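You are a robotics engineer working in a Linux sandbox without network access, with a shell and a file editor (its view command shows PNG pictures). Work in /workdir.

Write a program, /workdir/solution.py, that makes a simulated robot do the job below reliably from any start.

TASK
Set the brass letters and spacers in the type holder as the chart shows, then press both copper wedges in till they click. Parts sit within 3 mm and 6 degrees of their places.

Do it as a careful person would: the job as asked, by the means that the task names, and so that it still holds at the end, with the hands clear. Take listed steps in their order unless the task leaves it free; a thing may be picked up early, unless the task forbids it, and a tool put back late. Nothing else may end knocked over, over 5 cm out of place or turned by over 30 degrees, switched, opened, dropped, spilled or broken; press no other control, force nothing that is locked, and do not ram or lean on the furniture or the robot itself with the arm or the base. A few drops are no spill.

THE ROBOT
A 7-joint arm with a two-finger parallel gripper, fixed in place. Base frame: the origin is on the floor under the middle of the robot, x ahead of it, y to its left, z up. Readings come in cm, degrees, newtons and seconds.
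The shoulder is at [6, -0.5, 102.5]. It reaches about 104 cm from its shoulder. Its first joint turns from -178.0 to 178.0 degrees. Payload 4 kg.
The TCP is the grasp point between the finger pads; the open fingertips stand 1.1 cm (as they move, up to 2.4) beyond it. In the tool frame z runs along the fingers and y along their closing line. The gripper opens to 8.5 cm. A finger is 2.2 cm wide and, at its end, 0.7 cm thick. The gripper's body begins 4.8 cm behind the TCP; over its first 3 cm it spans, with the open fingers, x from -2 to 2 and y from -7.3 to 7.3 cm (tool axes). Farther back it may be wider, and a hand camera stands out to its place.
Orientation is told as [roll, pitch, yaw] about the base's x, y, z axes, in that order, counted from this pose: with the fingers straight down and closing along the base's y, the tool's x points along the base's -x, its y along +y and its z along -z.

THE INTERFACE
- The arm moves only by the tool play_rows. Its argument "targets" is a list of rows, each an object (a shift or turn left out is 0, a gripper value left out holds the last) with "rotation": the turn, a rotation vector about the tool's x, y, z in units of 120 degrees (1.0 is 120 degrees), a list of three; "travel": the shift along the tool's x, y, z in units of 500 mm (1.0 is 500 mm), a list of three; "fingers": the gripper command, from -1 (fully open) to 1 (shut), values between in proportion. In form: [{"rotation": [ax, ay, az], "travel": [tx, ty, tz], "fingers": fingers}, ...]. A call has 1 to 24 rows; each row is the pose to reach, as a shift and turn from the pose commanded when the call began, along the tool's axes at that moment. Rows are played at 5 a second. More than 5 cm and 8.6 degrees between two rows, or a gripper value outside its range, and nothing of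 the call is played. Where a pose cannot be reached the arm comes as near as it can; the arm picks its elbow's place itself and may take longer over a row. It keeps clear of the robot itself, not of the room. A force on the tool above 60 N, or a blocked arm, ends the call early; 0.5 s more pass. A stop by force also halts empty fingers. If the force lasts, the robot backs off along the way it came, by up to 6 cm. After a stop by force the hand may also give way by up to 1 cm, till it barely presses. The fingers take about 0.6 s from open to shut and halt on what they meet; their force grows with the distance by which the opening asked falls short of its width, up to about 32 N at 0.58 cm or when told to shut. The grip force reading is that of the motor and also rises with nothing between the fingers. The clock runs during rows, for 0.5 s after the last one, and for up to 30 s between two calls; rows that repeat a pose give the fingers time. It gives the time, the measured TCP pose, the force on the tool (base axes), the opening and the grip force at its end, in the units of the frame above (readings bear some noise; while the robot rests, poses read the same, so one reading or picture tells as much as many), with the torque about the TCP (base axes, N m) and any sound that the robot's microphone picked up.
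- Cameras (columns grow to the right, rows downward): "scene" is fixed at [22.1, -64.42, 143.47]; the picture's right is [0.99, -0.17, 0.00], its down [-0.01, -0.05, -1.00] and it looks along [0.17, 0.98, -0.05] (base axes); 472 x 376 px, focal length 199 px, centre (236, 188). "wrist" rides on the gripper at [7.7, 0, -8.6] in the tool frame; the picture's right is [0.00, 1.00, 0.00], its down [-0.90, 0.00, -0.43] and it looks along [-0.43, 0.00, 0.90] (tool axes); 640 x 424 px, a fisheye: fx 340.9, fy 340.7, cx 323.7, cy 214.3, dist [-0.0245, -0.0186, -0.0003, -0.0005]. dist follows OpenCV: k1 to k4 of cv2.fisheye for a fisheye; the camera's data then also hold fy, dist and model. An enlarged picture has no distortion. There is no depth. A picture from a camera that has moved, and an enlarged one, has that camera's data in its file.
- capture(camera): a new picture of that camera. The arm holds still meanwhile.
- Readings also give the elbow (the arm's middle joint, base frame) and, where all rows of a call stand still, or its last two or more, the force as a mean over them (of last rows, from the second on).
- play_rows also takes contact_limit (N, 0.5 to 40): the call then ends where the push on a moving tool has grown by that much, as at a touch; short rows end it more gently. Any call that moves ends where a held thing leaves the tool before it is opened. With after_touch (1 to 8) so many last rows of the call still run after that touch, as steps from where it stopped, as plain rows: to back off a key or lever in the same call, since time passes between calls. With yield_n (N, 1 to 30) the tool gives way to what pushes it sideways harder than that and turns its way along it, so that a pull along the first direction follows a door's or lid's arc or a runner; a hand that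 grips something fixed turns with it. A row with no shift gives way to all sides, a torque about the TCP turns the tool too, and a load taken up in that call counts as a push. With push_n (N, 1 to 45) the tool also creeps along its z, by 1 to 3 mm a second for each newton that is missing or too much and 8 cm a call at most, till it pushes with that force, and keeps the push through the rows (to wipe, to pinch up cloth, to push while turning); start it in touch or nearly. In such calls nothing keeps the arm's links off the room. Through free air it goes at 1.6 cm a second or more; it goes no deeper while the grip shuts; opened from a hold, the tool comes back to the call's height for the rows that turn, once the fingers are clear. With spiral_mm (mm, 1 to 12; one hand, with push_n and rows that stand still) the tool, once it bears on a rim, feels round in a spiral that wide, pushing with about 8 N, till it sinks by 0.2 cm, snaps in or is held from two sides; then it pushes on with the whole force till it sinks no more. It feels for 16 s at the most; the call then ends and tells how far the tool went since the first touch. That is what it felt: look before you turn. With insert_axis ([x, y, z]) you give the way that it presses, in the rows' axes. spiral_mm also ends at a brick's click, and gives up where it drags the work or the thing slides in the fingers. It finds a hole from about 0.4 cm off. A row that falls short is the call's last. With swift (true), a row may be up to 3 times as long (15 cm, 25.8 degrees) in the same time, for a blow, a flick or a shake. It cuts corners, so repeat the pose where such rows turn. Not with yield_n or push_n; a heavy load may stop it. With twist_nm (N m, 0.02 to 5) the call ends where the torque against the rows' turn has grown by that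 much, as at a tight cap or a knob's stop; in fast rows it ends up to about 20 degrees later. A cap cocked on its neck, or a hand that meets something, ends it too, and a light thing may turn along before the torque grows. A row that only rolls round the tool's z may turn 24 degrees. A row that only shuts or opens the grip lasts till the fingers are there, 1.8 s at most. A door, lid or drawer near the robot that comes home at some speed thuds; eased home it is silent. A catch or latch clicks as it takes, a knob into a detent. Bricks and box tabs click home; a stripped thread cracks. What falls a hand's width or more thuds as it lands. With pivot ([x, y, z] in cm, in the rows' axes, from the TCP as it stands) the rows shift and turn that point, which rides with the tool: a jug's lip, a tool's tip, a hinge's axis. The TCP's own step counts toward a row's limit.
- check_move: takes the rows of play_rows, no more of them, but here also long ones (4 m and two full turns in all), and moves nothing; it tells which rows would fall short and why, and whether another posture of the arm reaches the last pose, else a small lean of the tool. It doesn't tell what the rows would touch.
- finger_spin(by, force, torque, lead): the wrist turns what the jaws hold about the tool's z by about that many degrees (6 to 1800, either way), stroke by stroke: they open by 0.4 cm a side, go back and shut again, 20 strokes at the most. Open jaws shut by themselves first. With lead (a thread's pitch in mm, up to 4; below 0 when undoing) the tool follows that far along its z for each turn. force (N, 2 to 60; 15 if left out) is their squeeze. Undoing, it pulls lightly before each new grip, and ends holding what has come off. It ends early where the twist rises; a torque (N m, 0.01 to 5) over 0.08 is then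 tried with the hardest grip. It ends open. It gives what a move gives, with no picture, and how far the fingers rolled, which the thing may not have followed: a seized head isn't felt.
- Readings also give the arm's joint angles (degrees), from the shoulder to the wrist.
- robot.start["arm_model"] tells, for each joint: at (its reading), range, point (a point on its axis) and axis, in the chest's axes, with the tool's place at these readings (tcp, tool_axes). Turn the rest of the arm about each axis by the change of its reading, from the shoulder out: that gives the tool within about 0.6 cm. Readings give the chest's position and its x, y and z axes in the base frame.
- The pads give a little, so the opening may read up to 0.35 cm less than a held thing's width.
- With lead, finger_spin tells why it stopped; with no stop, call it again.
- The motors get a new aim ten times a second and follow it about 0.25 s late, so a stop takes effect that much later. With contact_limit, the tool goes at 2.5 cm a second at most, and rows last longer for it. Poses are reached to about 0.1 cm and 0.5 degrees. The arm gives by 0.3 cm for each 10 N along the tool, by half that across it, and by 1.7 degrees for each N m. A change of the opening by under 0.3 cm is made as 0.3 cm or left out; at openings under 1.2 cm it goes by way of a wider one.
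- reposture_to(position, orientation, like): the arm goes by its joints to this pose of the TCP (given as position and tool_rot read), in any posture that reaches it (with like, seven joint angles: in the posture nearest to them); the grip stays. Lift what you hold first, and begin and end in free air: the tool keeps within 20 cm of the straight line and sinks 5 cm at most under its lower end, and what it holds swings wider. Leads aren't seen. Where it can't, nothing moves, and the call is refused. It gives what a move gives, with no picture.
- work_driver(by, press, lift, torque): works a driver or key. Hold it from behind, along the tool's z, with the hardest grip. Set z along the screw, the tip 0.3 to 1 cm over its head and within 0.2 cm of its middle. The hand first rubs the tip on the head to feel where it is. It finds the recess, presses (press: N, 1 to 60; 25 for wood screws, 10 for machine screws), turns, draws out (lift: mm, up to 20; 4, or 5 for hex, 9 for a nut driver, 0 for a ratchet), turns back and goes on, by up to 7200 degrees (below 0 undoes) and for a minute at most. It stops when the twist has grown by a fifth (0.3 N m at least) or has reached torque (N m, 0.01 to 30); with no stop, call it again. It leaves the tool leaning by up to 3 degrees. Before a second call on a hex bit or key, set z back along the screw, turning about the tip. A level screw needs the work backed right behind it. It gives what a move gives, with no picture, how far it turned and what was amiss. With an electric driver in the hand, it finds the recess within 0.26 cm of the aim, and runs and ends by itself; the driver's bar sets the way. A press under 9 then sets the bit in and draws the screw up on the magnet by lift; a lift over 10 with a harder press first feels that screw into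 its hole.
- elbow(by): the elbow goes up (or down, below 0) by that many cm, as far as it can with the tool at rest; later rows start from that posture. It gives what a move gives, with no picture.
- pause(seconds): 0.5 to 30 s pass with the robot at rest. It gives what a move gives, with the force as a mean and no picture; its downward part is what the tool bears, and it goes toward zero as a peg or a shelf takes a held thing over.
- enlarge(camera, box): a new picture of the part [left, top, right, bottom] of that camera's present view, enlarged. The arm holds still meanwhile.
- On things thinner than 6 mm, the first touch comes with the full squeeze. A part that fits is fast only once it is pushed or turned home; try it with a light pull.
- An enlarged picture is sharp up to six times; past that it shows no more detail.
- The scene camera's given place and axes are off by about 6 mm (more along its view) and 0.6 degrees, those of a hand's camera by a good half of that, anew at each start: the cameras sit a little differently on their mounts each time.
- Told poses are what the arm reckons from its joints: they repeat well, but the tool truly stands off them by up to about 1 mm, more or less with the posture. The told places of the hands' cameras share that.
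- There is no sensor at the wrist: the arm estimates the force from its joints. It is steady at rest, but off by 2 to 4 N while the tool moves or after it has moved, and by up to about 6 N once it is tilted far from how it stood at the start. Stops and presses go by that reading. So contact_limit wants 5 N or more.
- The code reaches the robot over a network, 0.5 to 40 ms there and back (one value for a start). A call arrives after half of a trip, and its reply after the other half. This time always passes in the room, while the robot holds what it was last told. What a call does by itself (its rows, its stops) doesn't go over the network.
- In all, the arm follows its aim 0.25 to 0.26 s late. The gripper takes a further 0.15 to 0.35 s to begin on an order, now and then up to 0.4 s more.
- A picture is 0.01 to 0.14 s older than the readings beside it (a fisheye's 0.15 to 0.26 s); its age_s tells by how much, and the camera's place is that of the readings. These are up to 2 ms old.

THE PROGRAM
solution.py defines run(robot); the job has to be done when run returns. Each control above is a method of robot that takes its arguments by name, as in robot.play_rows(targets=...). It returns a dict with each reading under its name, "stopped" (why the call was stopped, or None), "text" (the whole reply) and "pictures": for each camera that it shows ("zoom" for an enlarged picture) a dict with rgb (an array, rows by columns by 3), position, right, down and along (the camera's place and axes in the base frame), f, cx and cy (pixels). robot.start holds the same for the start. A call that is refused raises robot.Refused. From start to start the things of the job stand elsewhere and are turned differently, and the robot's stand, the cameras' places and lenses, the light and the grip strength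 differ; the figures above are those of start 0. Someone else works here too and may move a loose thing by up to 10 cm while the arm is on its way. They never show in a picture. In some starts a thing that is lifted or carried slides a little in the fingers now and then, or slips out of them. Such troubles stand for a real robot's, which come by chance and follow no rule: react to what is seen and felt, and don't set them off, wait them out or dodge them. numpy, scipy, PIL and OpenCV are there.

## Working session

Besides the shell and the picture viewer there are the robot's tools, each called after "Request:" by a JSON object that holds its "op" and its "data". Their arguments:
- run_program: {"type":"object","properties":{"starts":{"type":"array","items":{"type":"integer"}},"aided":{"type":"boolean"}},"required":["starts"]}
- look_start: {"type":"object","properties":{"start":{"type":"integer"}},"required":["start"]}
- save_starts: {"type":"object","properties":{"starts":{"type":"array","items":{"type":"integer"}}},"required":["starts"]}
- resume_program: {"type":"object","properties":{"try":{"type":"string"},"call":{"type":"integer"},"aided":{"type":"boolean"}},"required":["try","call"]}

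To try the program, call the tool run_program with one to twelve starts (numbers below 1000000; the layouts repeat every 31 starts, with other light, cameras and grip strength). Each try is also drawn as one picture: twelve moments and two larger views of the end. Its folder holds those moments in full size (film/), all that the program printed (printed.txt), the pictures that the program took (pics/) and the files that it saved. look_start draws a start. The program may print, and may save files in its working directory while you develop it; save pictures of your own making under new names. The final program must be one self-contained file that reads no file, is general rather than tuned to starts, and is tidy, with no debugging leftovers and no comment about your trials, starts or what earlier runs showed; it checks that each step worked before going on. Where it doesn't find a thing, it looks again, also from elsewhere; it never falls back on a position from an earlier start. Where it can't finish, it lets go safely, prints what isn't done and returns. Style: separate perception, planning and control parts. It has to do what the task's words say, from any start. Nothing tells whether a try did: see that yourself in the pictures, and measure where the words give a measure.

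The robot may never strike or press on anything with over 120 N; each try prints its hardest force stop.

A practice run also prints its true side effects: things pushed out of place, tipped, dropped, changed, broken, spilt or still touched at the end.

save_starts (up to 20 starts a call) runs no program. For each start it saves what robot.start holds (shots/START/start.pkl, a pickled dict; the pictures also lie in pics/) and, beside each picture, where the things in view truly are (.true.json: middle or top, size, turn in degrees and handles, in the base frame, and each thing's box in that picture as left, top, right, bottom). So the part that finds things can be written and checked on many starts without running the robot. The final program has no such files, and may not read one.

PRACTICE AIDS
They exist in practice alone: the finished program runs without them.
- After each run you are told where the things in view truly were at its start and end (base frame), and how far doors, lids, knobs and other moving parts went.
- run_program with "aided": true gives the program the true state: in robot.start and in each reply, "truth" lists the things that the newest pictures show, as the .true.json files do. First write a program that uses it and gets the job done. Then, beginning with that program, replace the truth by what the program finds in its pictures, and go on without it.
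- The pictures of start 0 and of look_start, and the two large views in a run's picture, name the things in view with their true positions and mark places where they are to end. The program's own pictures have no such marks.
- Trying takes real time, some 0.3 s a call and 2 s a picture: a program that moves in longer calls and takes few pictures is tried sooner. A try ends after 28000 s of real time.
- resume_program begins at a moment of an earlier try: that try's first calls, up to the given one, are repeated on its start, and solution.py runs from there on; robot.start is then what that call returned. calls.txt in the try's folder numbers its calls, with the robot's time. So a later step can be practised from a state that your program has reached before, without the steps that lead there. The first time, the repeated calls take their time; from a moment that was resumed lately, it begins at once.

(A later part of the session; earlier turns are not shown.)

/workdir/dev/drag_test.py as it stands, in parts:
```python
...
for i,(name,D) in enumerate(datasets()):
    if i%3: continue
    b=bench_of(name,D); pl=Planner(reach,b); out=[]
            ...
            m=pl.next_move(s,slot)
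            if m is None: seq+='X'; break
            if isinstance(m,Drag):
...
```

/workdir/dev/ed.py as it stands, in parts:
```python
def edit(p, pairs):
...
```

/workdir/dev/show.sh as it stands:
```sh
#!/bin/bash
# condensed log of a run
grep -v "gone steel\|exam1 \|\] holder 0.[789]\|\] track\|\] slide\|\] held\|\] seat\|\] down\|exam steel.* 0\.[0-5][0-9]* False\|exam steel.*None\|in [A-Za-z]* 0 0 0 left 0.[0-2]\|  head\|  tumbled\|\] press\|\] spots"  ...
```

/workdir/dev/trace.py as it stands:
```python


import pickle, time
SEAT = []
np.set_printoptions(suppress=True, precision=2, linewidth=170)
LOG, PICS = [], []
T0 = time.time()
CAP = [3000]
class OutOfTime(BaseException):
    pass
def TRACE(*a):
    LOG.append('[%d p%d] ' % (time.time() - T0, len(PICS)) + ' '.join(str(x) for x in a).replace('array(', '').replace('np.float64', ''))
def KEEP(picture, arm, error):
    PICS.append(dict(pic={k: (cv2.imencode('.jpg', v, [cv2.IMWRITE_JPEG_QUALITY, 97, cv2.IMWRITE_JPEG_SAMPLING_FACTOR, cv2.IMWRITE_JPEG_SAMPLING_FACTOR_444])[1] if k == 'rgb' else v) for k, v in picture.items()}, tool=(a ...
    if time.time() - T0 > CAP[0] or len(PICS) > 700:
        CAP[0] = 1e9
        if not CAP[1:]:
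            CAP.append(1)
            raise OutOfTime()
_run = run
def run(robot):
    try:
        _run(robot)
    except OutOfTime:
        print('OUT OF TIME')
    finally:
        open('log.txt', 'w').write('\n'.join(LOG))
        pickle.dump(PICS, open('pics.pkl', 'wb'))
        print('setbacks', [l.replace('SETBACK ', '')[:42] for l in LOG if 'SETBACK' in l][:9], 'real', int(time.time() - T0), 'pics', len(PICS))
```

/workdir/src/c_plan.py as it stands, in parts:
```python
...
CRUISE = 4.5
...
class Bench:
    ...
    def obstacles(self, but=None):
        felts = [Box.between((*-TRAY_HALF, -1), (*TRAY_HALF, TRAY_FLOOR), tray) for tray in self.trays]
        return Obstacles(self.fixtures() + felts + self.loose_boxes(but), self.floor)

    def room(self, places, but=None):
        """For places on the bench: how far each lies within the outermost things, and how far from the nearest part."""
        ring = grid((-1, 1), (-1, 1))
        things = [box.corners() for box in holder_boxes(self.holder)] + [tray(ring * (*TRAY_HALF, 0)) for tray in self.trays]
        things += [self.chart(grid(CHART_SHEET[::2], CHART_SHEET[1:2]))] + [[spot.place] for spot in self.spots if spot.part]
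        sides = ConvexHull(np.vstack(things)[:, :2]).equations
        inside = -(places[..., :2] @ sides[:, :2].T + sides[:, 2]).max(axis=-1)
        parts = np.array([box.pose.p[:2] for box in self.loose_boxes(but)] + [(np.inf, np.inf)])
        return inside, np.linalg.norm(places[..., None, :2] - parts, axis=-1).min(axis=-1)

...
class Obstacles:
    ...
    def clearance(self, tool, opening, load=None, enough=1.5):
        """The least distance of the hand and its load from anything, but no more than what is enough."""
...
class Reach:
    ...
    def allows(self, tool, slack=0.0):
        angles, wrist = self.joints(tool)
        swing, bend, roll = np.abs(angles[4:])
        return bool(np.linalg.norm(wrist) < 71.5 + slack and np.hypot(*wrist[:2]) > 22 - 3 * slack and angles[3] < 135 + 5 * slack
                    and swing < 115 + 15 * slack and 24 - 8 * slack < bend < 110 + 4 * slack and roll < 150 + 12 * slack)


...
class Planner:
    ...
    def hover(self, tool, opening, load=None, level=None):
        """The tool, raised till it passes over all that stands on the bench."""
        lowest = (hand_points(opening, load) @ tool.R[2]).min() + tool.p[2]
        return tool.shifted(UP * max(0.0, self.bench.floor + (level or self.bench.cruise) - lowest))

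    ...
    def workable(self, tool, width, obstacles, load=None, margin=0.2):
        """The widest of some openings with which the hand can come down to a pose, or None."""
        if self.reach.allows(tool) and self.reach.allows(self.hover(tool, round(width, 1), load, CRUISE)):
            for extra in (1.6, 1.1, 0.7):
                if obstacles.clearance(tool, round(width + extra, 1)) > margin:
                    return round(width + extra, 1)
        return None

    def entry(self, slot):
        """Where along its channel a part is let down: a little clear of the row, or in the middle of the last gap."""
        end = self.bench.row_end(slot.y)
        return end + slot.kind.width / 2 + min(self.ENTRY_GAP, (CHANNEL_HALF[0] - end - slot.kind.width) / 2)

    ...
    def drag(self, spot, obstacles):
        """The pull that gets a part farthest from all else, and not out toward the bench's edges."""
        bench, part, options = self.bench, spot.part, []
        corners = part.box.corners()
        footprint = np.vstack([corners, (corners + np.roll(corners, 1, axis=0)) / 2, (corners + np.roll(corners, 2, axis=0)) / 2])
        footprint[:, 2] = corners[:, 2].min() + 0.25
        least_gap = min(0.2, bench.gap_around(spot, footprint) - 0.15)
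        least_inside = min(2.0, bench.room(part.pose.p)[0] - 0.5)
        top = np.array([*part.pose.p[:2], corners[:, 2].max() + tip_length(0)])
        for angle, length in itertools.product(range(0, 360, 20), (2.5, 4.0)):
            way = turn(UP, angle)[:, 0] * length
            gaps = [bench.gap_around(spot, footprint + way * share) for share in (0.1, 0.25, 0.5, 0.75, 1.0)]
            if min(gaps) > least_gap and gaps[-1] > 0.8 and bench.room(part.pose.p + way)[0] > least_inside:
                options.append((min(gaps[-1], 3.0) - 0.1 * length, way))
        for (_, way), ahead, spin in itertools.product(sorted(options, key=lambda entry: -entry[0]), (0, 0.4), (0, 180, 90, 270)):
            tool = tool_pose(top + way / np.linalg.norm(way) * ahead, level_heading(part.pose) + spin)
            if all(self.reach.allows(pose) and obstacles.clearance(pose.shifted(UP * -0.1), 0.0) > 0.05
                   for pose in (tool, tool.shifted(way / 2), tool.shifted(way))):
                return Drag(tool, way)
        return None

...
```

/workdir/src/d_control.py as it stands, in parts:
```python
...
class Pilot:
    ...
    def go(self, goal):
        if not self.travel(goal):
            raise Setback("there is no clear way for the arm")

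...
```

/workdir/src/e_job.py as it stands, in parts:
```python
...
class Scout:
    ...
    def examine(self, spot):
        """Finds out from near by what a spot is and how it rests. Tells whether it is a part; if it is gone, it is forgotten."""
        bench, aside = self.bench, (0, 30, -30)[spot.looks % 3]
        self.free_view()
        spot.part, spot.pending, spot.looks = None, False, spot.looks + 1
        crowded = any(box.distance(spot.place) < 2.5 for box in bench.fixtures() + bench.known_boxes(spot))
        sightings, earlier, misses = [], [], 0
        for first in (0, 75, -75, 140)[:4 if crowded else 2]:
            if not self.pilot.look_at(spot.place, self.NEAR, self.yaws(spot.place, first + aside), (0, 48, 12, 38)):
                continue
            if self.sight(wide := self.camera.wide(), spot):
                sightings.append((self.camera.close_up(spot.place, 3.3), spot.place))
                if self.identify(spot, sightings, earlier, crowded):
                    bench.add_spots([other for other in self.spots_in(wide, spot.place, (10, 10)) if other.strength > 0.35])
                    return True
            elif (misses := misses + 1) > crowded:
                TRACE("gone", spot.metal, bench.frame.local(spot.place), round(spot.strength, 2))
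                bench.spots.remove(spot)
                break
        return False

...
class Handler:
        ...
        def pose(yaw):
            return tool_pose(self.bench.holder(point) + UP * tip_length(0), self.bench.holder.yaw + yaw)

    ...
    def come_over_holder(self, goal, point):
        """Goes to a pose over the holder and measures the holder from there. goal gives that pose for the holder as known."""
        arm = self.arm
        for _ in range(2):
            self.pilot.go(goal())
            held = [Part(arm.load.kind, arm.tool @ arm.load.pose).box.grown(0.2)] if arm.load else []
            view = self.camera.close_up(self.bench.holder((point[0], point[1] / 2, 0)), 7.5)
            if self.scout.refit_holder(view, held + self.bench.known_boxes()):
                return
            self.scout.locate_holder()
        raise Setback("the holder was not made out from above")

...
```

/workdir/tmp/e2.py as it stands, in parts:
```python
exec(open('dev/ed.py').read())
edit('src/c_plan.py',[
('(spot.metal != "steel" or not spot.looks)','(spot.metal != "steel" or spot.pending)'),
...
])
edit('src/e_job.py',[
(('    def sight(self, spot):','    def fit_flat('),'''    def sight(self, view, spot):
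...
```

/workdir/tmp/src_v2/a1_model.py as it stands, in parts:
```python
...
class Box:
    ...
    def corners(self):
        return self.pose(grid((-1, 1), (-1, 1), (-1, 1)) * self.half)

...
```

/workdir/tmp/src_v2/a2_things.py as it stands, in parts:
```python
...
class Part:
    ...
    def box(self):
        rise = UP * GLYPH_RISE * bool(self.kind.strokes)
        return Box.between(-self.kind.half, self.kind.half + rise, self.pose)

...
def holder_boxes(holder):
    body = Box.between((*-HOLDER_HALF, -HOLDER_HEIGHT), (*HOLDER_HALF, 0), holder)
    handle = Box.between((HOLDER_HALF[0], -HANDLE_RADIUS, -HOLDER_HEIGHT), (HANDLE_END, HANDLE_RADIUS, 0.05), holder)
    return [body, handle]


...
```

```bash
cd /workdir && cat > tmp/e3.py <<'E'
exec(open('dev/ed.py').read())
edit('src/c_plan.py',[
('''        things = [box.corners() for box in holder_boxes(self.holder)] + [tray''','''        things = [holder_boxes(self.holder)[0].corners()] + [tray'''),
('least_inside = min(2.0, bench.room(part.pose.p)[0] - 0.5)','least_inside = min(1.0, bench.room(part.pose.p)[0] - 0.5)'),
(('''        """The widest of some openings with''','    def entry('),'''        """The widest of some openings with which the hand can come down to a pose and shut on nothing else, or None."""
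        shut = round(width, 1)
        if self.reach.allows(tool) and self.reach.allows(self.hover(tool, shut, load, CRUISE)):
            if obstacles.clearance(tool, shut) > margin / 2:
                openings = (round(width + extra, 1) for extra in (1.6, 1.1, 0.7))
                return next((opening for opening in openings if obstacles.clearance(tool, opening) > margin), None)
        return None

'''),
])
edit('src/e_job.py',[
('for first in (0, 75, -75, 140)[:4 if crowded else 2]:','for first in (55, -55, 0, 130)[:4 if crowded else 3]:'),
('''            elif (misses := misses + 1) > crowded:''','''            elif (misses := misses + 1) > (crowded or spot.metal == "steel"):'''),
('''        arm = self.arm
        for _ in range(2):
            self.pilot.go(goal())
''','''        arm, opening = self.arm, self.arm.opening
        for _ in range(3):
            arm.opening = opening
            self.pilot.go(goal())
'''),
])
E
python3 tmp/e3.py; dev/build.sh dev/inject.py; timeout 280 python3 dev/drag_test.py & timeout 280 python3 dev/plan_test.py; wait
```

```text
unused globals []
unknown attrs ['Refused', 'capture', 'choice', 'default_rng', 'enlarge', 'equations', 'fun', 'integers', 'neighbors', 'normal', 'play_rows', 'reposture_to', 'simplices', 'start', 'time', 'uniform', 'write']
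unused attrs []
2507 solution.py
009_start33 H2:dfI(1) D2:dfI(1) H2:dmfI(1) s3:ffI(0) w3:ffI(0) A3:ffI(0) H2:dmfI(2) E0:mI(0)
009_start38 E3:dffI(1) s1:X(2) H2:dfI(1) s3:mffI(1) A0:I(0) E2:fI(0) E0:mI(0) s1:mfI(0)
010_start35 E3:dmffI(3) w0:dI(1) s0:dI(1) E2:fI(0) w3:ffI(1) E1:mfI(1) A2:mfI(1) A1:fI(0)
010_start40 H2:dfI(1) w1:dmfI(1) E1:dfI(1) E2:mfI(0) A2:mfI(0) s1:mfI(0) H0:mI(0) D1:dfI(1)
009_start33 2 s:I D:m15I N:I A:m25I H:I s:m0I s:I E:I D:m25I A:I M:I s:I w:f-38I w:m0f-33I 3s
009_start34 2 s:I D:m15I N:I A:m25I H:I s:I s:I E:m0I D:m25I A:m0I M:I s:I w:f57I w:f-33I 3s
009_start36 2 s:I D:I N:I A:I H:I s:I s:m15I E:m15I D:I A:m41I M:m15I s:I w:f57I w:m0f57I 3s
009_start38 2 s:m15I D:I N:I A:I H:I s:I s:I E:I D:I A:m0I M:I s:I w:m0f-33I w:m15f57I 3s
010_start31 2 s:I D:m15I N:I A:I H:I s:m0f-28I s:I E:m15I D:I A:I M:I s:I w:m15f-33I w:m15f-33I 5s
010_start32 2 s:I D:m15I N:I A:m25I H:I s:m15I s:I E:I D:I A:I M:I s:I w:m15f-28I w:m0f-33I 4s
010_start35 2 s:I D:I N:I A:I H:I s:I E:m15I D:I A:I M:I s:m0I w:f-33I s:I w:f-33I 3s
010_start37 2 s:I D:I N:I A:m15I H:I s:I s:I E:I D:I A:I M:m25I s:I w:m0f-28I w:m0f57I 4s
010_start39 2 s:m15I D:I N:I A:m0I H:I s:I s:I E:m15I D:m15I A:I M:I s:I w:m0f57I w:f-33I 3s
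010_start40 2 s:I D:I N:m15I A:m0I H:I s:I s:I E:I D:I A:I M:I s:I w:f-33I w:f-33I 2s
010_start41 2 s:I D:I N:I A:m15I H:I s:I s:I E:m25I D:I A:m33I M:m33I s:m15I w:f57I w:f-33I 3s
010_start42 2 s:I D:m25I N:I A:I H:I s:I s:I E:m33I D:I A:I M:m25I s:I w:m15f-33I w:f-33I 3s
```

```bash
cd /workdir && sed -i "s/if m is None: seq+='X'; break/if m is None:\n                seq+='X'; print('X',b.holder.local(part.pose.p),level_heading(part.pose)-b.holder.yaw,b.room(part.pose.p,s),b.frame.local(p),[round(b.gap_around(s,part.pose.p+turn(UP,a)[:,0]*2.5),1) for a in range(0,360,45)],[round(b.room(part.pose.p+turn(UP,a)[:,0]*2.5)[0],1) for a in range(0,360,45)]); break/; s/if i%3: continue/if i%3!=int(sys.argv[1]): continue/" dev/drag_test.py; for k in 0 1 2; do timeout 280 python3 dev/drag_test.py $k > tmp/d$k.txt & done; wait; cat tmp/d?.txt | sed 's/np.float64//g' | cut -c1-250
```

```text
009_start33 H2:dfI(2) D2:dfI(1) H2:dmfI(2) s3:ffI(1) w3:ffI(1) A3:ffI(1) H2:dmfI(3) E0:mI(1)
X [ 8.76 -2.35 -1.3 ] -23.917695054332825 ((1.812234942139888), (15.345270375880046)) [ -4.14 -24.49   2.  ] [(-0.7), (-0.1), (-0.7), (0.1), (2.0), (3.0), (1.2), (-0.6)] [(3.6), (4.3), (3.6), (1.8), (0.0), (-0.7), (0.1), (1.8)]
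009_start38 E3:dffI(2) s1:X(4) H2:dfI(1) s3:mffI(1) A0:I(0) E2:fI(0) E0:mI(0) s1:mfI(1)
010_start35 E3:dmffI(5) w0:dI(1) s0:dI(1) E2:fI(0) w3:ffI(1) E1:mfI(1) A2:mfI(1) A1:fI(0)
010_start40 H2:dfI(1) w1:dmfI(2) E1:dfI(1) E2:mfI(0) A2:mfI(0) s1:mfI(1) H0:mI(0) D1:dfI(1)
009_start34 H2:dfI(1) D2:dfI(1) H2:dmfI(3) s3:mffI(1) w3:ffI(1) A3:ffI(1) H2:dfI(1) E0:mI(0)
010_start31 E3:dffI(2) s1:dmfI(2) H2:dmfI(2) E0:I(0) w0:mI(0) E1:mfI(1) H3:mffI(1) w0:I(0)
010_start37 H2:dmfI(2) D3:dffI(3) D3:dffI(2) H1:fI(1) w0:I(0) s2:fI(1) w0:dI(1) D2:mfI(2)
010_start41 w3:dffI(2) w1:dfI(2) E2:dfI(2) s0:I(0) s2:fI(0) A2:mfI(1) D0:mI(0) A2:mfI(2)
009_start36 H2:dmfI(3) D2:dfI(1) H2:dmfI(2) s3:ffI(2) w3:ffI(0) A3:ffI(0) H2:dfI(1) E0:dI(1)
010_start32 E3:dffI(2) s1:dmfI(2) H2:dmfI(3) E0:I(0) w0:mI(0) E1:mfI(1) H3:mffI(5) w0:I(0)
010_start39 H2:dmfI(1) D3:dffI(2) D3:dffI(3) H1:fI(1) w0:I(0) s2:fI(1) w0:I(0) D2:mfI(2)
010_start42 w3:dffI(3) w1:dfI(1) E2:dfI(1) s0:mI(0) s2:mfI(0) A2:mfI(0) D0:mI(0) A2:mfI(1)
```

Request:
{"op": "run_program", "data": {"starts": [69,71,73,62,64,66]}}

```text
start 69: the program ran to its end; ended at 1271 s after 662 calls; force stops 1, the hardest at 60 N; side effects: none; picture: runs/021_start69/film.png
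truly, at the start (base frame, cm): type holder middle [33.3, 33.4, 89.5], turned -93.0 degrees; spacer middle [21.8, 69.2, 89.5], turned -173.0 degrees; letter d block middle [9.8, 60.7, 89.7], turned 35.0 degrees; letter n block middle [47.2, 27.9, 89.7], turned 95.0 degrees; letter a block middle [17.8, 39.5, 89.7], turned -103.0 degrees; letter h block middle [68.9, 19.6, 89.7], turned -102.0 degrees; spacer middle [61.0, 12.4, 90.0], turned -29.0 degrees; spacer middle [45.6, 11.5, 89.5], turned -9.0 degrees; letter e block middle [1.2, 59.4, 89.7], turned -123.0 degrees; letter d block middle [43.8, 21.0, 89.7], turned 169.0 degrees; letter a block middle [51.0, 31.1, 89.7], turned 18.0 degrees; letter m block middle [30.0, 59.9, 89.7], turned 28.0 degrees; spacer middle [66.5, 9.0, 89.5], turned -152.0 degrees; copper wedge middle [34.6, 57.3, 89.3], turned 33.0 degrees; copper wedge middle [72.2, 16.7, 89.3], turned 7.0 degrees; type tray middle [56.0, 16.4, 88.9], turned -45.0 degrees
truly, at the end (base frame, cm): type holder middle [33.3, 33.5, 89.5], turned -93.0 degrees; spacer middle [30.9, 29.4, 89.5], turned -92.0 degrees; copper wedge middle [34.6, 57.3, 89.3], turned 33.0 degrees; copper wedge middle [72.2, 16.7, 89.3], turned 7.0 degrees; type tray middle [56.0, 16.4, 88.9], turned -45.0 degrees; letter l block middle [55.4, 23.7, 90.2], turned -49.0 degrees; belt end blank middle [74.8, 36.7, 88.7], turned -42.0 degrees; setting chart middle [56.1, 39.2, 94.1], turned -45.0 degrees; burnisher switch middle [81.5, 42.6, 95.6], turned to -0.0 degrees (shut 0.0, open 50.0)
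truly, parts that move: gauge lift key slides from 0 (shut) to 16 (open) mm: -0 at the start, -0 to -0 on the way, -0 at the end; gauge foot slides from 0 (shut) to 16 (open) mm: -0 at the start, -0 to -0 on the way, -0 at the end; lever punch ram slides from 0 (shut) to 36 (open) mm: -0 at the start, -0 to -0 on the way, -0 at the end; top drawer slides from 0 (shut) to 475 (open) mm: 0 at the start, 0 to 0 on the way, 0 at the end; second drawer slides from 0 (shut) to 475 (open) mm: 0 at the start, 0 to 0 on the way, 0 at the end; hot press switch turns from 0 (shut) to 50 (open) degrees: -0 at the start, -0 to -0 on the way, -0 at the end; temperature dial turns from 0 (shut) to 120 (open) degrees: 0 at the start, 0 to 0 on the way, 0 at the end; hot stamping press ram slides from 0 (shut) to 65 (open) mm: -0 at the start, -0 to -0 on the way, -0 at the end
Not done: wedge of row 1 is not set; the wedge of row 1 has not clicked; spacer of row 2 is not set; wedge of row 2 is not set; the wedge of row 2 has not clicked
setbacks ['[165 p48] a part slipped out of the finger', '[219 p55] a part slipped out of the finger', '[302 p64] a part slipped out of the finger', '[378 p71] a part slipped out of the finger', '[527 p90] a part is no longer where it was', '[551 p94] a part slipped out of the finger', '[743 p114] a part slipped out of the finge', '[776 p118] a part slipped out of the finge'] real 1344 pics 213

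start 71: the program ran to its end; ended at 1442 s after 829 calls; force stops 0; side effects: none; picture: runs/021_start71/film.png
truly, at the start (base frame, cm): type holder middle [39.4, 32.2, 89.5], turned -46.0 degrees; spacer middle [21.5, 49.9, 90.0], turned 54.0 degrees; letter d block middle [15.1, 64.5, 89.7], turned 44.0 degrees; letter n block middle [72.8, 15.2, 89.7], turned -152.0 degrees; letter a block middle [33.3, 60.4, 89.7], turned 117.0 degrees; letter h block middle [70.7, 5.9, 89.7], turned 160.0 degrees; spacer middle [52.7, 23.7, 89.5], turned -31.0 degrees; spacer middle [67.5, 13.0, 90.0], turned 70.0 degrees; letter e block middle [32.2, 54.1, 89.7], turned 34.0 degrees; letter d block middle [61.5, 4.3, 90.2], turned -68.0 degrees; letter a block middle [14.0, 58.4, 89.7], turned -99.0 degrees; letter m block middle [38.6, 50.9, 89.7], turned -99.0 degrees; spacer middle [32.1, 28.5, 89.5], turned 19.0 degrees; copper wedge middle [21.7, 35.1, 89.3], turned -68.0 degrees; copper wedge middle [46.0, 36.3, 89.3], turned -165.0 degrees; letter o block middle [26.5, 46.2, 90.2], turned 133.0 degrees
truly, at the end (base frame, cm): type holder middle [39.4, 32.2, 89.5], turned -46.0 degrees; spacer middle [31.4, 37.4, 90.5], turned -46.0 degrees; letter d block middle [35.5, 39.4, 90.7], turned -46.0 degrees; letter n block middle [36.6, 38.2, 90.7], turned 134.0 degrees; letter a block middle [38.0, 36.8, 90.7], turned -46.0 degrees; letter h block middle [39.2, 35.5, 90.7], turned 134.0 degrees; spacer middle [40.3, 34.4, 90.5], turned -45.0 degrees; spacer middle [37.1, 31.4, 90.5], turned 134.0 degrees; letter e block middle [32.3, 36.4, 90.7], turned -46.0 degrees; letter d block middle [33.3, 35.4, 90.7], turned -46.0 degrees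; letter a block middle [34.5, 34.2, 90.7], turned -46.0 degrees; letter m block middle [35.9, 32.7, 90.7], turned -46.0 degrees; spacer middle [34.5, 40.4, 90.5], turned -46.0 degrees; copper wedge middle [38.3, 30.3, 90.5], turned -46.0 degrees; copper wedge middle [41.3, 33.3, 90.5], turned 134.0 degrees; letter o block middle [26.5, 46.2, 90.2], turned 133.0 degrees
truly, parts that move: top drawer slides from 0 (shut) to 475 (open) mm: 0 at the start, 0 to 0 on the way, 0 at the end; gauge foot slides from 0 (shut) to 16 (open) mm: -0 at the start, -0 to -0 on the way, -0 at the end; gauge lift key slides from 0 (shut) to 16 (open) mm: -0 at the start, -0 to -0 on the way, -0 at the end; burnisher switch turns from 0 (shut) to 50 (open) degrees: -0 at the start, -0 to -0 on the way, -0 at the end
Both rows are set and both wedges have clicked.
setbacks ['[272 p65] a part slipped out of the finger', '[399 p80] a part slipped out of the finger', '[418 p86] a part slipped out of the finger', '[599 p112] a part slipped out of the finge', '[773 p131] a part slipped out of the finge', '[922 p143] a part slipped out of the finge', '[1117 p166] a part slipped out of the fing', '[1150 p170] a part slipped out of the fing', '[1341 p191] a part slipped out of the fing'] real 1486 pics 207

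start 73: the program ran to its end; ended at 1474 s after 849 calls; force stops 0; side effects: none; picture: runs/021_start73/film.png
truly, at the start (base frame, cm): type holder middle [30.7, 49.4, 89.5], turned -40.0 degrees; spacer middle [11.8, 67.0, 90.0], turned -171.0 degrees; letter d block middle [-3.3, 76.5, 89.7], turned -40.0 degrees; letter n block middle [43.3, 41.5, 89.7], turned 34.0 degrees; letter a block middle [13.6, 60.7, 90.2], turned -160.0 degrees; letter h block middle [29.4, 37.2, 89.7], turned 8.0 degrees; spacer middle [18.7, 46.2, 89.5], turned 90.0 degrees; spacer middle [55.0, 28.2, 90.0], turned -125.0 degrees; letter e block middle [18.5, 79.5, 89.7], turned -139.0 degrees; letter d block middle [51.7, 31.0, 90.2], turned 45.0 degrees; letter a block middle [16.1, 51.8, 89.7], turned -17.0 degrees; letter m block middle [23.0, 74.4, 89.7], turned -164.0 degrees; spacer middle [64.1, 31.2, 89.5], turned -64.0 degrees; copper wedge middle [4.4, 69.5, 89.8], turned -98.0 degrees; copper wedge middle [41.8, 30.3, 89.8], turned 114.0 degrees; letter l block middle [48.3, 37.8, 90.2], turned -49.0 degrees
truly, at the end (base frame, cm): type holder middle [30.7, 49.5, 89.5], turned -40.0 degrees; spacer middle [28.5, 48.5, 90.5], turned 140.0 degrees; letter d block middle [24.3, 52.0, 90.7], turned -40.0 degrees; letter n block middle [27.4, 55.1, 90.7], turned -40.0 degrees; letter a block middle [25.6, 50.9, 90.7], turned -40.0 degrees; letter h block middle [30.1, 52.7, 90.7], turned -40.0 degrees; spacer middle [25.0, 57.1, 90.5], turned -40.0 degrees; spacer middle [31.3, 51.7, 90.5], turned 140.0 degrees; letter e block middle [23.3, 53.0, 90.7], turned -40.0 degrees; letter d block middle [26.1, 56.2, 90.7], turned -40.0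 degrees; letter a block middle [28.8, 53.9, 90.7], turned -40.0 degrees; letter m block middle [27.2, 49.6, 90.7], turned -40.0 degrees; spacer middle [22.2, 53.9, 90.5], turned -40.0 degrees; copper wedge middle [29.7, 47.4, 90.5], turned 140.0 degrees; copper wedge middle [32.5, 50.7, 90.5], turned -41.0 degrees; letter o block middle [15.9, 63.9, 90.2], turned 133.0 degrees
truly, parts that move: gauge lift key slides from 0 (shut) to 16 (open) mm: -0 at the start, -0 to -0 on the way, -0 at the end; gauge foot slides from 0 (shut) to 16 (open) mm: -0 at the start, -0 to -0 on the way, -0 at the end; top drawer slides from 0 (shut) to 475 (open) mm: 0 at the start, 0 to 0 on the way, 0 at the end; lever punch ram slides from 0 (shut) to 36 (open) mm: -0 at the start, -0 to -0 on the way, -0 at the end; second drawer slides from 0 (shut) to 475 (open) mm: 0 at the start, 0 to 0 on the way, 0 at the end; hot stamping press ram slides from 0 (shut) to 65 (open) mm: -0 at the start, -0 to -0 on the way, -0 at the end; hot press switch turns from 0 (shut) to 50 (open) degrees: -0 at the start, -0 to -0 on the way, -0 at the end; temperature dial turns from 0 (shut) to 120 (open) degrees: 0 at the start, 0 to 0 on the way, 0 at the end
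Both rows are set and both wedges have clicked.
setbacks ['[327 p69] a part slipped out of the finger', '[632 p103] a part slipped out of the finge', '[683 p110] a part slipped out of the finge', '[796 p122] a part slipped out of the finge', '[846 p129] a part slipped out of the finge'] real 1522 pics 240

start 62: the program ran to its end; ended at 1183 s after 691 calls; force stops 0; side effects: none; picture: runs/021_start62/film.png
truly, at the start (base frame, cm): type holder middle [38.4, 40.5, 89.5], turned -47.0 degrees; spacer middle [19.4, 56.6, 90.0], turned -5.0 degrees; letter d block middle [15.6, 69.1, 89.7], turned 50.0 degrees; letter n block middle [67.5, 16.6, 90.2], turned -125.0 degrees; letter a block middle [15.4, 49.9, 89.7], turned -113.0 degrees; letter h block middle [49.1, 30.9, 89.7], turned -87.0 degrees; spacer middle [52.8, 31.2, 89.2], turned 149.0 degrees; spacer middle [37.1, 31.6, 89.5], turned 46.0 degrees; letter e block middle [15.2, 74.4, 89.7], turned 70.0 degrees; letter d block middle [58.1, 7.6, 89.7], turned -136.0 degrees; letter a block middle [28.3, 37.9, 89.7], turned 74.0 degrees; letter m block middle [42.0, 23.9, 89.7], turned -44.0 degrees; spacer middle [66.2, 20.2, 90.0], turned -138.0 degrees; copper wedge middle [28.0, 71.5, 89.3], turned 5.0 degrees; copper wedge middle [73.8, 20.2, 89.3], turned -44.0 degrees; type tray middle [59.5, 20.0, 88.9], turned -45.0 degrees
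truly, at the end (base frame, cm): type holder middle [38.4, 40.5, 89.5], turned -47.0 degrees; spacer middle [30.5, 45.8, 90.5], turned -47.0 degrees; letter d block middle [34.7, 47.7, 90.7], turned -47.0 degrees; letter n block middle [35.8, 46.5, 90.7], turned -47.0 degrees; letter a block middle [33.6, 42.6, 90.7], turned -47.0 degrees; letter h block middle [38.2, 43.8, 90.7], turned -47.0 degrees; spacer middle [39.3, 42.7, 90.5], turned 133.0 degrees; spacer middle [33.7, 48.8, 90.5], turned -47.0 degrees; letter e block middle [31.4, 44.8, 90.7], turned -47.0 degrees; letter d block middle [32.4, 43.8, 90.7], turned -47.0 degrees; letter a block middle [37.1, 45.1, 90.7], turned -47.0 degrees; letter m block middle [34.9, 41.0, 90.7], turned -47.0 degrees; spacer middle [36.2, 39.8, 90.5], turned 133.0 degrees; copper wedge middle [40.4, 41.5, 90.5], turned 133.0 degrees; copper wedge middle [37.2, 38.6, 90.5], turned 132.0 degrees; letter o block middle [26.5, 53.3, 90.2], turned 133.0 degrees
truly, parts that move: gauge lift key slides from 0 (shut) to 16 (open) mm: -0 at the start, -0 to -0 on the way, -0 at the end; gauge foot slides from 0 (shut) to 16 (open) mm: -0 at the start, -0 to -0 on the way, -0 at the end; top drawer slides from 0 (shut) to 475 (open) mm: 0 at the start, 0 to 0 on the way, 0 at the end; temperature dial turns from 0 (shut) to 120 (open) degrees: 0 at the start, 0 to 0 on the way, 0 at the end; lever punch ram slides from 0 (shut) to 36 (open) mm: -0 at the start, -0 to -0 on the way, -0 at the end; hot stamping press ram slides from 0 (shut) to 65 (open) mm: -0 at the start, -0 to -0 on the way, -0 at the end; hot press switch turns from 0 (shut) to 50 (open) degrees: -0 at the start, -0 to -0 on the way, -0 at the end; burnishing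 wheel turns from 0 (shut) to 360 (open) degrees: 0 at the start, 0 to 0 on the way, 0 at the end
Both rows are set and both wedges have clicked.
setbacks ['[387 p77] a part slipped out of the finger', '[435 p84] a part slipped out of the finger', '[518 p94] a part slipped out of the finger', '[563 p101] a part slipped out of the finge', '[640 p116] a part slipped out of the finge', '[789 p134] a part slipped out of the finge'] real 1214 pics 186

start 64: the program ran to its end; ended at 1888 s after 988 calls; force stops 0; side effects: type wedge on the floor; picture: runs/021_start64/film.png
truly, at the start (base frame, cm): type holder middle [47.9, 37.6, 89.5], turned -45.0 degrees; spacer middle [31.7, 49.9, 90.0], turned 166.0 degrees; letter d block middle [46.0, 56.4, 89.7], turned -62.0 degrees; letter n block middle [59.2, 23.1, 90.2], turned 115.0 degrees; letter h block middle [51.8, 24.2, 89.7], turned 54.0 degrees; spacer middle [58.7, 28.3, 89.5], turned 42.0 degrees; letter a block middle [27.4, 52.3, 90.2], turned 112.0 degrees; letter m block middle [32.7, 44.1, 89.7], turned 130.0 degrees; spacer middle [53.3, 42.7, 89.5], turned -56.0 degrees; copper wedge middle [38.2, 34.7, 89.3], turned -107.0 degrees; copper wedge middle [54.0, 17.4, 89.3], turned 46.0 degrees; type tray middle [66.6, 20.0, 88.9], turned -45.0 degrees; letter l block middle [66.0, 27.2, 90.2], turned -49.0 degrees
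truly, at the end (base frame, cm): type holder middle [47.9, 37.7, 89.5], turned -45.0 degrees; spacer middle [48.7, 39.9, 90.5], turned -45.0 degrees; letter h block middle [47.6, 41.0, 90.7], turned -45.0 degrees; spacer middle [45.7, 36.9, 90.5], turned 135.0 degrees; copper wedge middle [49.8, 38.8, 90.5], turned -45.0 degrees; type tray middle [66.6, 20.0, 88.9], turned -45.0 degrees; letter l block middle [66.0, 27.3, 90.2], turned -49.0 degrees; belt end blank middle [85.4, 40.2, 88.7], turned -42.0 degrees; setting chart middle [66.7, 42.7, 94.1], turned -45.0 degrees; burnisher switch middle [92.1, 46.2, 95.6], turned to -0.0 degrees (shut 0.0, open 50.0)
truly, parts that move: gauge lift key slides from 0 (shut) to 16 (open) mm: -0 at the start, -0 to -0 on the way, -0 at the end; gauge foot slides from 0 (shut) to 16 (open) mm: -0 at the start, -0 to -0 on the way, -0 at the end; top drawer slides from 0 (shut) to 475 (open) mm: 0 at the start, 0 to 0 on the way, 0 at the end; second drawer slides from 0 (shut) to 475 (open) mm: 0 at the start, 0 to 0 on the way, 0 at the end; lever punch ram slides from 0 (shut) to 36 (open) mm: -0 at the start, -0 to -0 on the way, -0 at the end; temperature dial turns from 0 (shut) to 120 (open) degrees: 0 at the start, 0 to 0 on the way, 0 at the end; lever punch lever turns from 0 (shut) to 90 (open) degrees: -0 at the start, -0 to -0 on the way, -0 at the end; hot stamping press ram slides from 0 (shut) to 65 (open) mm: -0 at the start, -0 to -0 on the way, -0 at the end
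Not done: wedge of row 2 is not set; the wedge of row 2 has not clicked
setbacks ['[206 p57] a part slipped out of the finger', '[337 p66] a part slipped out of the finger', '[430 p73] a part slipped out of the finger', '[469 p80] a part slipped out of the finger', '[518 p89] a part slipped out of the finger', '[891 p133] a part slipped out of the finge', "[905 p138] again a part doesn't sit in its", '[1434 p196] a part slipped out of the fing', '[1555 p213] a part slipped out of the fing'] real 1983 pics 338

start 66: the program ran to its end; ended at 1481 s after 860 calls; force stops 0; side effects: none; picture: runs/021_start66/film.png
truly, at the start (base frame, cm): type holder middle [28.7, 37.5, 89.5], turned -29.0 degrees; letter n block middle [59.1, 16.0, 89.7], turned 146.0 degrees; letter a block middle [17.3, 63.9, 89.7], turned -118.0 degrees; letter h block middle [28.6, 23.7, 89.7], turned 163.0 degrees; spacer middle [41.9, 24.3, 90.0], turned 163.0 degrees; spacer middle [46.4, 11.2, 90.0], turned -112.0 degrees; letter d block middle [24.3, 28.0, 89.7], turned 65.0 degrees; letter a block middle [12.4, 60.4, 90.2], turned 123.0 degrees; letter m block middle [13.4, 66.9, 89.7], turned -114.0 degrees; spacer middle [60.6, 25.0, 89.5], turned 8.0 degrees; copper wedge middle [18.0, 32.7, 89.3], turned 58.0 degrees; copper wedge middle [46.2, 17.3, 89.8], turned 146.0 degrees; type tray middle [45.4, 19.9, 88.9], turned -45.0 degrees; letter l block middle [44.8, 27.2, 90.2], turned -49.0 degrees; setting chart middle [45.5, 42.7, 94.1], turned -45.0 degrees
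truly, at the end (base frame, cm): type holder middle [28.5, 37.7, 89.5], turned -21.0 degrees; spacer middle [28.3, 40.1, 90.5], turned 159.0 degrees; letter d block middle [21.7, 38.0, 90.7], turned -21.0 degrees; letter n block middle [23.5, 41.9, 90.7], turned 159.0 degrees; letter a block middle [23.3, 37.4, 90.7], turned -21.0 degrees; letter h block middle [26.9, 40.6, 90.7], turned 159.0 degrees; spacer middle [26.8, 36.0, 90.5], turned 159.0 degrees; spacer middle [20.6, 43.0, 90.5], turned -21.0 degrees; letter e block middle [20.3, 38.5, 90.7], turned -21.0 degrees; letter d block middle [21.9, 42.4, 90.7], turned -21.0 degrees; letter a block middle [25.2, 41.2, 90.7], turned -21.0 degrees; letter m block middle [25.2, 36.6, 90.7], turned -21.0 degrees; spacer middle [19.1, 39.0, 90.5], turned 159.0 degrees; copper wedge middle [29.8, 39.5, 90.5], turned 159.0 degrees; copper wedge middle [28.3, 35.5, 90.5], turned -21.0 degrees; letter o block middle [12.0, 52.2, 90.2], turned 134.0 degrees
truly, parts that move: hot stamping press ram slides from 0 (shut) to 65 (open) mm: -0 at the start, -0 to -0 on the way, -0 at the end; gauge lift key slides from 0 (shut) to 16 (open) mm: -0 at the start, -0 to -0 on the way, -0 at the end; gauge foot slides from 0 (shut) to 16 (open) mm: -0 at the start, -0 to -0 on the way, -0 at the end; top drawer slides from 0 (shut) to 475 (open) mm: 0 at the start, 0 to 0 on the way, 0 at the end; second drawer slides from 0 (shut) to 475 (open) mm: 0 at the start, 0 to 0 on the way, 0 at the end; lever punch ram slides from 0 (shut) to 36 (open) mm: -0 at the start, -0 to -0 on the way, -0 at the end; lever punch lever turns from 0 (shut) to 90 (open) degrees: -0 at the start, -0 to -0 on the way, -0 at the end; burnishing wheel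 turns from 0 (shut) to 360 (open) degrees: 0 at the start, 0 to 0 on the way, 0 at the end
Not done: spacer of row 2 is not set; wedge of row 2 is not set
setbacks ['[176 p52] a part slipped out of the finger', '[205 p57] a part slipped out of the finger', '[247 p64] a part slipped out of the finger', '[308 p75] a part slipped out of the finger', '[437 p90] a part slipped out of the finger', '[803 p131] a part slipped out of the finge', "[1249 p184] a part doesn't sit in its chan", "[1323 p195] a part doesn't sit in its chan", "[1560 p234] a part doesn't sit in its chan"] real 1561 pics 234
```

```bash
cd /workdir; echo == 69; dev/show.sh 021_start69 | grep -v reposture | sed -n '/^\[7[0-9][0-9] /,$p' | head -42
```

```text
== 69
[703 p109] no move spacer [30.89 29.31 89.51]
[710 p111] exam steel 0.57 [ 19.4 -26.4] 'spacer', [45.49, 11.41, 89.51], 1.0, 171 0.84
[717 p111] no move spacer [30.89 29.31 89.51]
[727 p113] MOVE spacer [45.49 11.41 89.51] open 3.4 [-189 -0.] None
[740 p114] INJECT spacer [10.99 19.58 -2 ]
[743 p114] SETBACK a part slipped out of the fingers
[751 p117] exam steel 0.68 [ 15.04 -11.43] 'spacer', [53.02, 25.04, 90.01], -1.0, 131 0.91
[751 p117] MOVE spacer [53.02 25.04 90.01] open 3.4 [-229 -0.] None
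[774 p118] INJECT corner spacer [8.33 2.31 0 ]
[776 p118] SETBACK a part slipped out of the fingers
[790 p122] exam steel 0.55 [ -0.24 -20.88] 'spacer', [35.3, 29.31, 89.51], 1.0, 88 0.84
[801 p122] drag [ 3.06 -2.57 0 ] [0.03 0.05 0 ]
[805 p122] dragged [ 3.04 -2.47 -0.02]
[814 p122] no move spacer [30.89 29.31 89.51]
[833 p126] exam steel 0.55 [ 3.66 -20.65] 'spacer', [38.28, 26.67, 89.51], 1.0, 87 0.81
[834 p126] MOVE spacer [38.28 26.67 89.51] open 3.4 [87 -0.] None
[877 p130] no move spacer [30.89 29.31 89.51]
[885 p132] exam steel 0.46 [ 35.88 -13.25] 'spacer', [66.47, 8.89, 89.51], 1.0, 28 0.84
[891 p132] no move spacer [30.89 29.31 89.51]
[891 p132] MOVE spacer [66.47 8.89 89.51] open 3.4 [-152 -0.] None
[933 p136] MOVE E [ 1.24 59.38 89.61] open 3.4 [-123 -0.] None
[968 p140] MOVE D [ 9.79 60.6 89.61] open 3.4 [-145 -0.] None
[1011 p144] MOVE A [50.93 31.03 89.6 ] open 3.4 [-162 -0.] None
[1047 p148] MOVE M [29.99 59.84 89.61] open 3.4 [28 -0.] None
[1092 p152] no move spacer [30.89 29.31 89.51]
[1128 p159] no move spacer [30.89 29.31 89.51]
[1141 p160] no move spacer [30.89 29.31 89.51]
[1180 p170] no move spacer [30.89 29.31 89.51]
[1204 p178] exam brass 0.75 [-23.66 -15.22] 'O', [22.99, 49.66, 90.11], 1.0, 133 0.88
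[1208 p180] exam copper 0.8 [-21 -1.6] 'wedge', [34.64, 57.2, 89.31], -0.0, -57 0.89
[1217 p183] exam steel 0.49 [ -4.03 -23.99] 'spacer', [30.88, 29.34, 89.51], 1.0, 88 0.88
[1224 p183] no move spacer [30.88 29.34 89.51]
[1281 p196] gone brass [ 37.8 -13.8] 0.33
[1301 p204] exam brass 0.75 [-23.63 -15.42] 'O', [22.95, 49.66, 90.11], 1.0, 133 0.89
[1307 p206] exam copper 0.8 [-20.95 -1.85] 'wedge', [34.64, 57.22, 89.3 ], 0.0, -57 0.83
[1322 p209] exam brass 0.81 [ 17.84 -10.67] 'L', [55.35, 23.66, 90.11], 1.0, -49 0.89
[1327 p211] exam steel 0.49 [ -3.67 -23.78] 'spacer', [30.88, 29.35, 89.51], 1.0, 88 0.84
[1332 p211] no move spacer [30.88 29.35 89.51]
```

```bash
cd /workdir && echo == 66; sed -n '/^\[12[0-9][0-9] /,$p' runs/021_start66/log.txt | grep -v "gone steel\|head\|track" | sed 's/  */ /g; s/\] seat.*| \(M .*\)/] seat .. \1/' | cut -c1-120 | head -60
```

```text
== 66
[1202 p177] in wedge 0 0 0 left 0.08
[1208 p178] holder 0.87 [ 0.03 -0.03 0. ] 0.1
[1208 p178] seat .. M 0.89 +0.01 +0.06 | sp 0.93 +0.05 -0.01 | we 0.62 +0.04 -0.43
[1208 p178] reposture [ 27.8 33.5 -60.2 87.2 29.4 76.7 -30. ] [64.23 21.47 0. 88.51 0.09 70.22 -3.46]
[1215 p179] holder 0.88 [-0.01 0. 0. ] 0.0
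[1215 p179] seat sp 0.92 +0.06 -0.01 | we 0.62 +0.95 -0.45
[1219 p180] holder 0.89 [-0.03 -0.01 0. ] -0.0
[1227 p180] press 14 0 0.11
[1230 p180] press 22 0 0.1
[1234 p180] > 1187.5 heard: snap
[1234 p180] press 30 1 0.01
[1241 p181] holder 0.87 [0.05 0.01 0. ] 0.0
[1241 p181] seat .. M 0.90 +0.01 +0.06 | sp 0.92 +0.04 -0.00 | we 0.65 +1.03 -0.43
[1244 p182] holder 0.86 [-0.01 0.02 0. ] -0.0
[1244 p182] seat sp 0.91 +0.05 -0.00 | we 0.61 +0.93 -0.44
[1246 p183] holder 0.86 [-0. -0.03 0. ] 0.0
[1247 p183] seat sp 0.92 +0.04 -0.01 | we 0.56 +0.04 -0.28
[1249 p184] holder 0.85 [0.01 0.04 0. ] -0.1
[1249 p184] seat sp 0.92 +0.05 -0.01 | we 0.64 +0.05 -0.24
[1249 p184] SETBACK a part doesn't sit in its channel
[1254 p186] exam1 steel 1.0 [ 0.03 -17.46 1.4 ] 0.91
[1272 p189] tumbled spacer [26.54 36.24 90.85] [ 1. -0. -0.07] 0.82
[1272 p189] exam steel 1.0 [ -0.97 -17.86 1.4 ] ('spacer', [26.54, 36.24, 90.85]), (-0.1), -119) 0.82 True
[1273 p189] move spacer [26.54 36.24 90.85] open 3.3 [-197. -0.] ([15.87, 45.01, 89.2 ]), [-12., 4.]))
[1306 p190] down 1.66
[1312 p191] holder 0.29 [-0.51 -0.34 0. ] 2.9
[1318 p193] holder 0.87 [0.05 0.01 0. ] -0.0
[1318 p193] seat .. M 0.33 +0.00 +0.19 | sp 0.39 +0.33 -0.45
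[1321 p194] holder 0.86 [-0. 0.02 0. ] -0.0
[1321 p194] seat M 0.38 +0.16 +0.49 | sp 0.53 +0.59 -0.32
[1323 p195] holder 0.87 [ 0.02 -0.01 0. ] -0.0
[1323 p195] seat M 0.38 +0.01 +0.50 | sp 0.59 -0.14 -0.28
[1323 p195] SETBACK a part doesn't sit in its channel
[1330 p197] gone brass [ -2.96 -17.85 1.4 ] 1.0
[1335 p199] exam brass 1.0 [-13.99 -17.72 1.4 ] ('M', [17.22, 44.63, 89.6 ]), (1.0), 165) 0.82 False
[1341 p201] move M [17.22 44.63 89.6 ] open 3.4 [-15. -0.] None
[1360 p203] holder 0.86 [-0.02 -0.03 0. ] 0.1
[1361 p204] held M steady 0.70 slid 0.74 [-0. -0. 0.] 0.0
[1370 p204] in M 0 0 0 left 0.08
[1372 p204] slide 0.13
[1378 p205] holder 0.88 [0.02 0.03 0. ] -0.1
[1379 p205] seat .. M 0.88 -0.00 +0.06 | sp 0.61 +0.05 -0.43
[1394 p210] exam steel 0.44 [ 16.78 -28.39 1.4 ] ('spacer', [32.01, 14.2 , 89.5 ]), (1.0), 135) 0.0 False
[1421 p218] exam steel 0.62 [-15.85 -18.92 1.4 ] ('spacer', [15.32, 45.13, 89.5 ]), (1.0), 167) 0.84 False
[1421 p218] move spacer [15.32 45.13 89.5 ] open 3.4 [-193. -0.] None
[1436 p220] holder 0.89 [-0.06 0. 0. ] 0.1
[1437 p221] held spacer steady 0.79 slid 0.89 [-0.05 -0. 0.08] 1.1
[1447 p221] in spacer 0 0 0 left 0.04
[1451 p221] slide 0.13
[1457 p222] holder 0.87 [0.03 0.01 0. ] -0.1
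[1458 p222] seat .. M 0.88 -0.00 +0.06 | sp 0.93 +0.05 -0.02 | we 0.61 +1.02 -0.44
[1458 p222] move wedge [46.16 17.3 89.8 ] open 3.4 [-214. -33.] ([47.67, 17.42, 90. ]), [-67., 57.]))
[1481 p223] down 0.85
[1488 p225] exam copper 1.0 [ 26.68 -15.94 1.4 ] ('wedge', [47.63, 17.31, 90. ]), (1.0), 112) 0.93 False
[1488 p225] move wedge [47.63 17.31 90. ] open 3.4 [-248. -0.] None
[1504 p227] holder 0.91 [ 0. -0.03 0. ] -0.0
[1505 p228] held wedge steady 0.82 slid 0.89 [-0.03 0. 0. ] 0.1
[1518 p228] in wedge 0 0 0 left 0.12
[1524 p229] holder 0.87 [-0. 0.01 0. ] 0.0
[1525 p229] seat .. M 0.88 -0.00 +0.06 | sp 0.90 +0.05 -0.02 | we 0.69 +0.19 -0.10
```

```bash
cd /workdir && ls && ls runs | tail -15 && wc -l src/*.py && cat dev/build.sh && cat dev/show.sh
```

```text
dev
pics
runs
shots
solution.py
src
start0
tmp
019_start7
019_start8
019_start9
020_start1
020_start10
020_start11
020_start5
020_start7
020_start9
021_start62
021_start64
021_start66
021_start69
021_start71
021_start73
   155 src/a1_model.py
   218 src/a2_things.py
   216 src/b1_view.py
   216 src/b2_find.py
   161 src/b3_parts.py
   120 src/b4_check.py
   481 src/c_plan.py
   175 src/d_control.py
   687 src/e_job.py
  2429 total
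#!/bin/bash
cd /workdir && cat src/*.py dev/trace.py $1 > solution.py && python3 dev/lint.py solution.py; python3 -c "import ast;ast.parse(open('/workdir/solution.py').read())" && wc -l solution.py
#!/bin/bash
# condensed log of a run
grep -v "gone steel\|exam1 \|\] holder 0.[789]\|\] track\|\] slide\|\] held\|\] seat\|\] down\|exam steel.* 0\.[0-5][0-9]* False\|exam steel.*None\|in [A-Za-z]* 0 0 0 left 0.[0-2]\|  head\|  tumbled\|\] press\|\] spots" runs/$1/log.txt | sed 's/\] move/] MOVE/; s/  */ /g; s/[()]//g; s/\. /  /g; s/ ,/,/g; s/ 1.4 *\]/]/; s/ False$//; s/  */ /g' | cut -c1-${2:-125}
```

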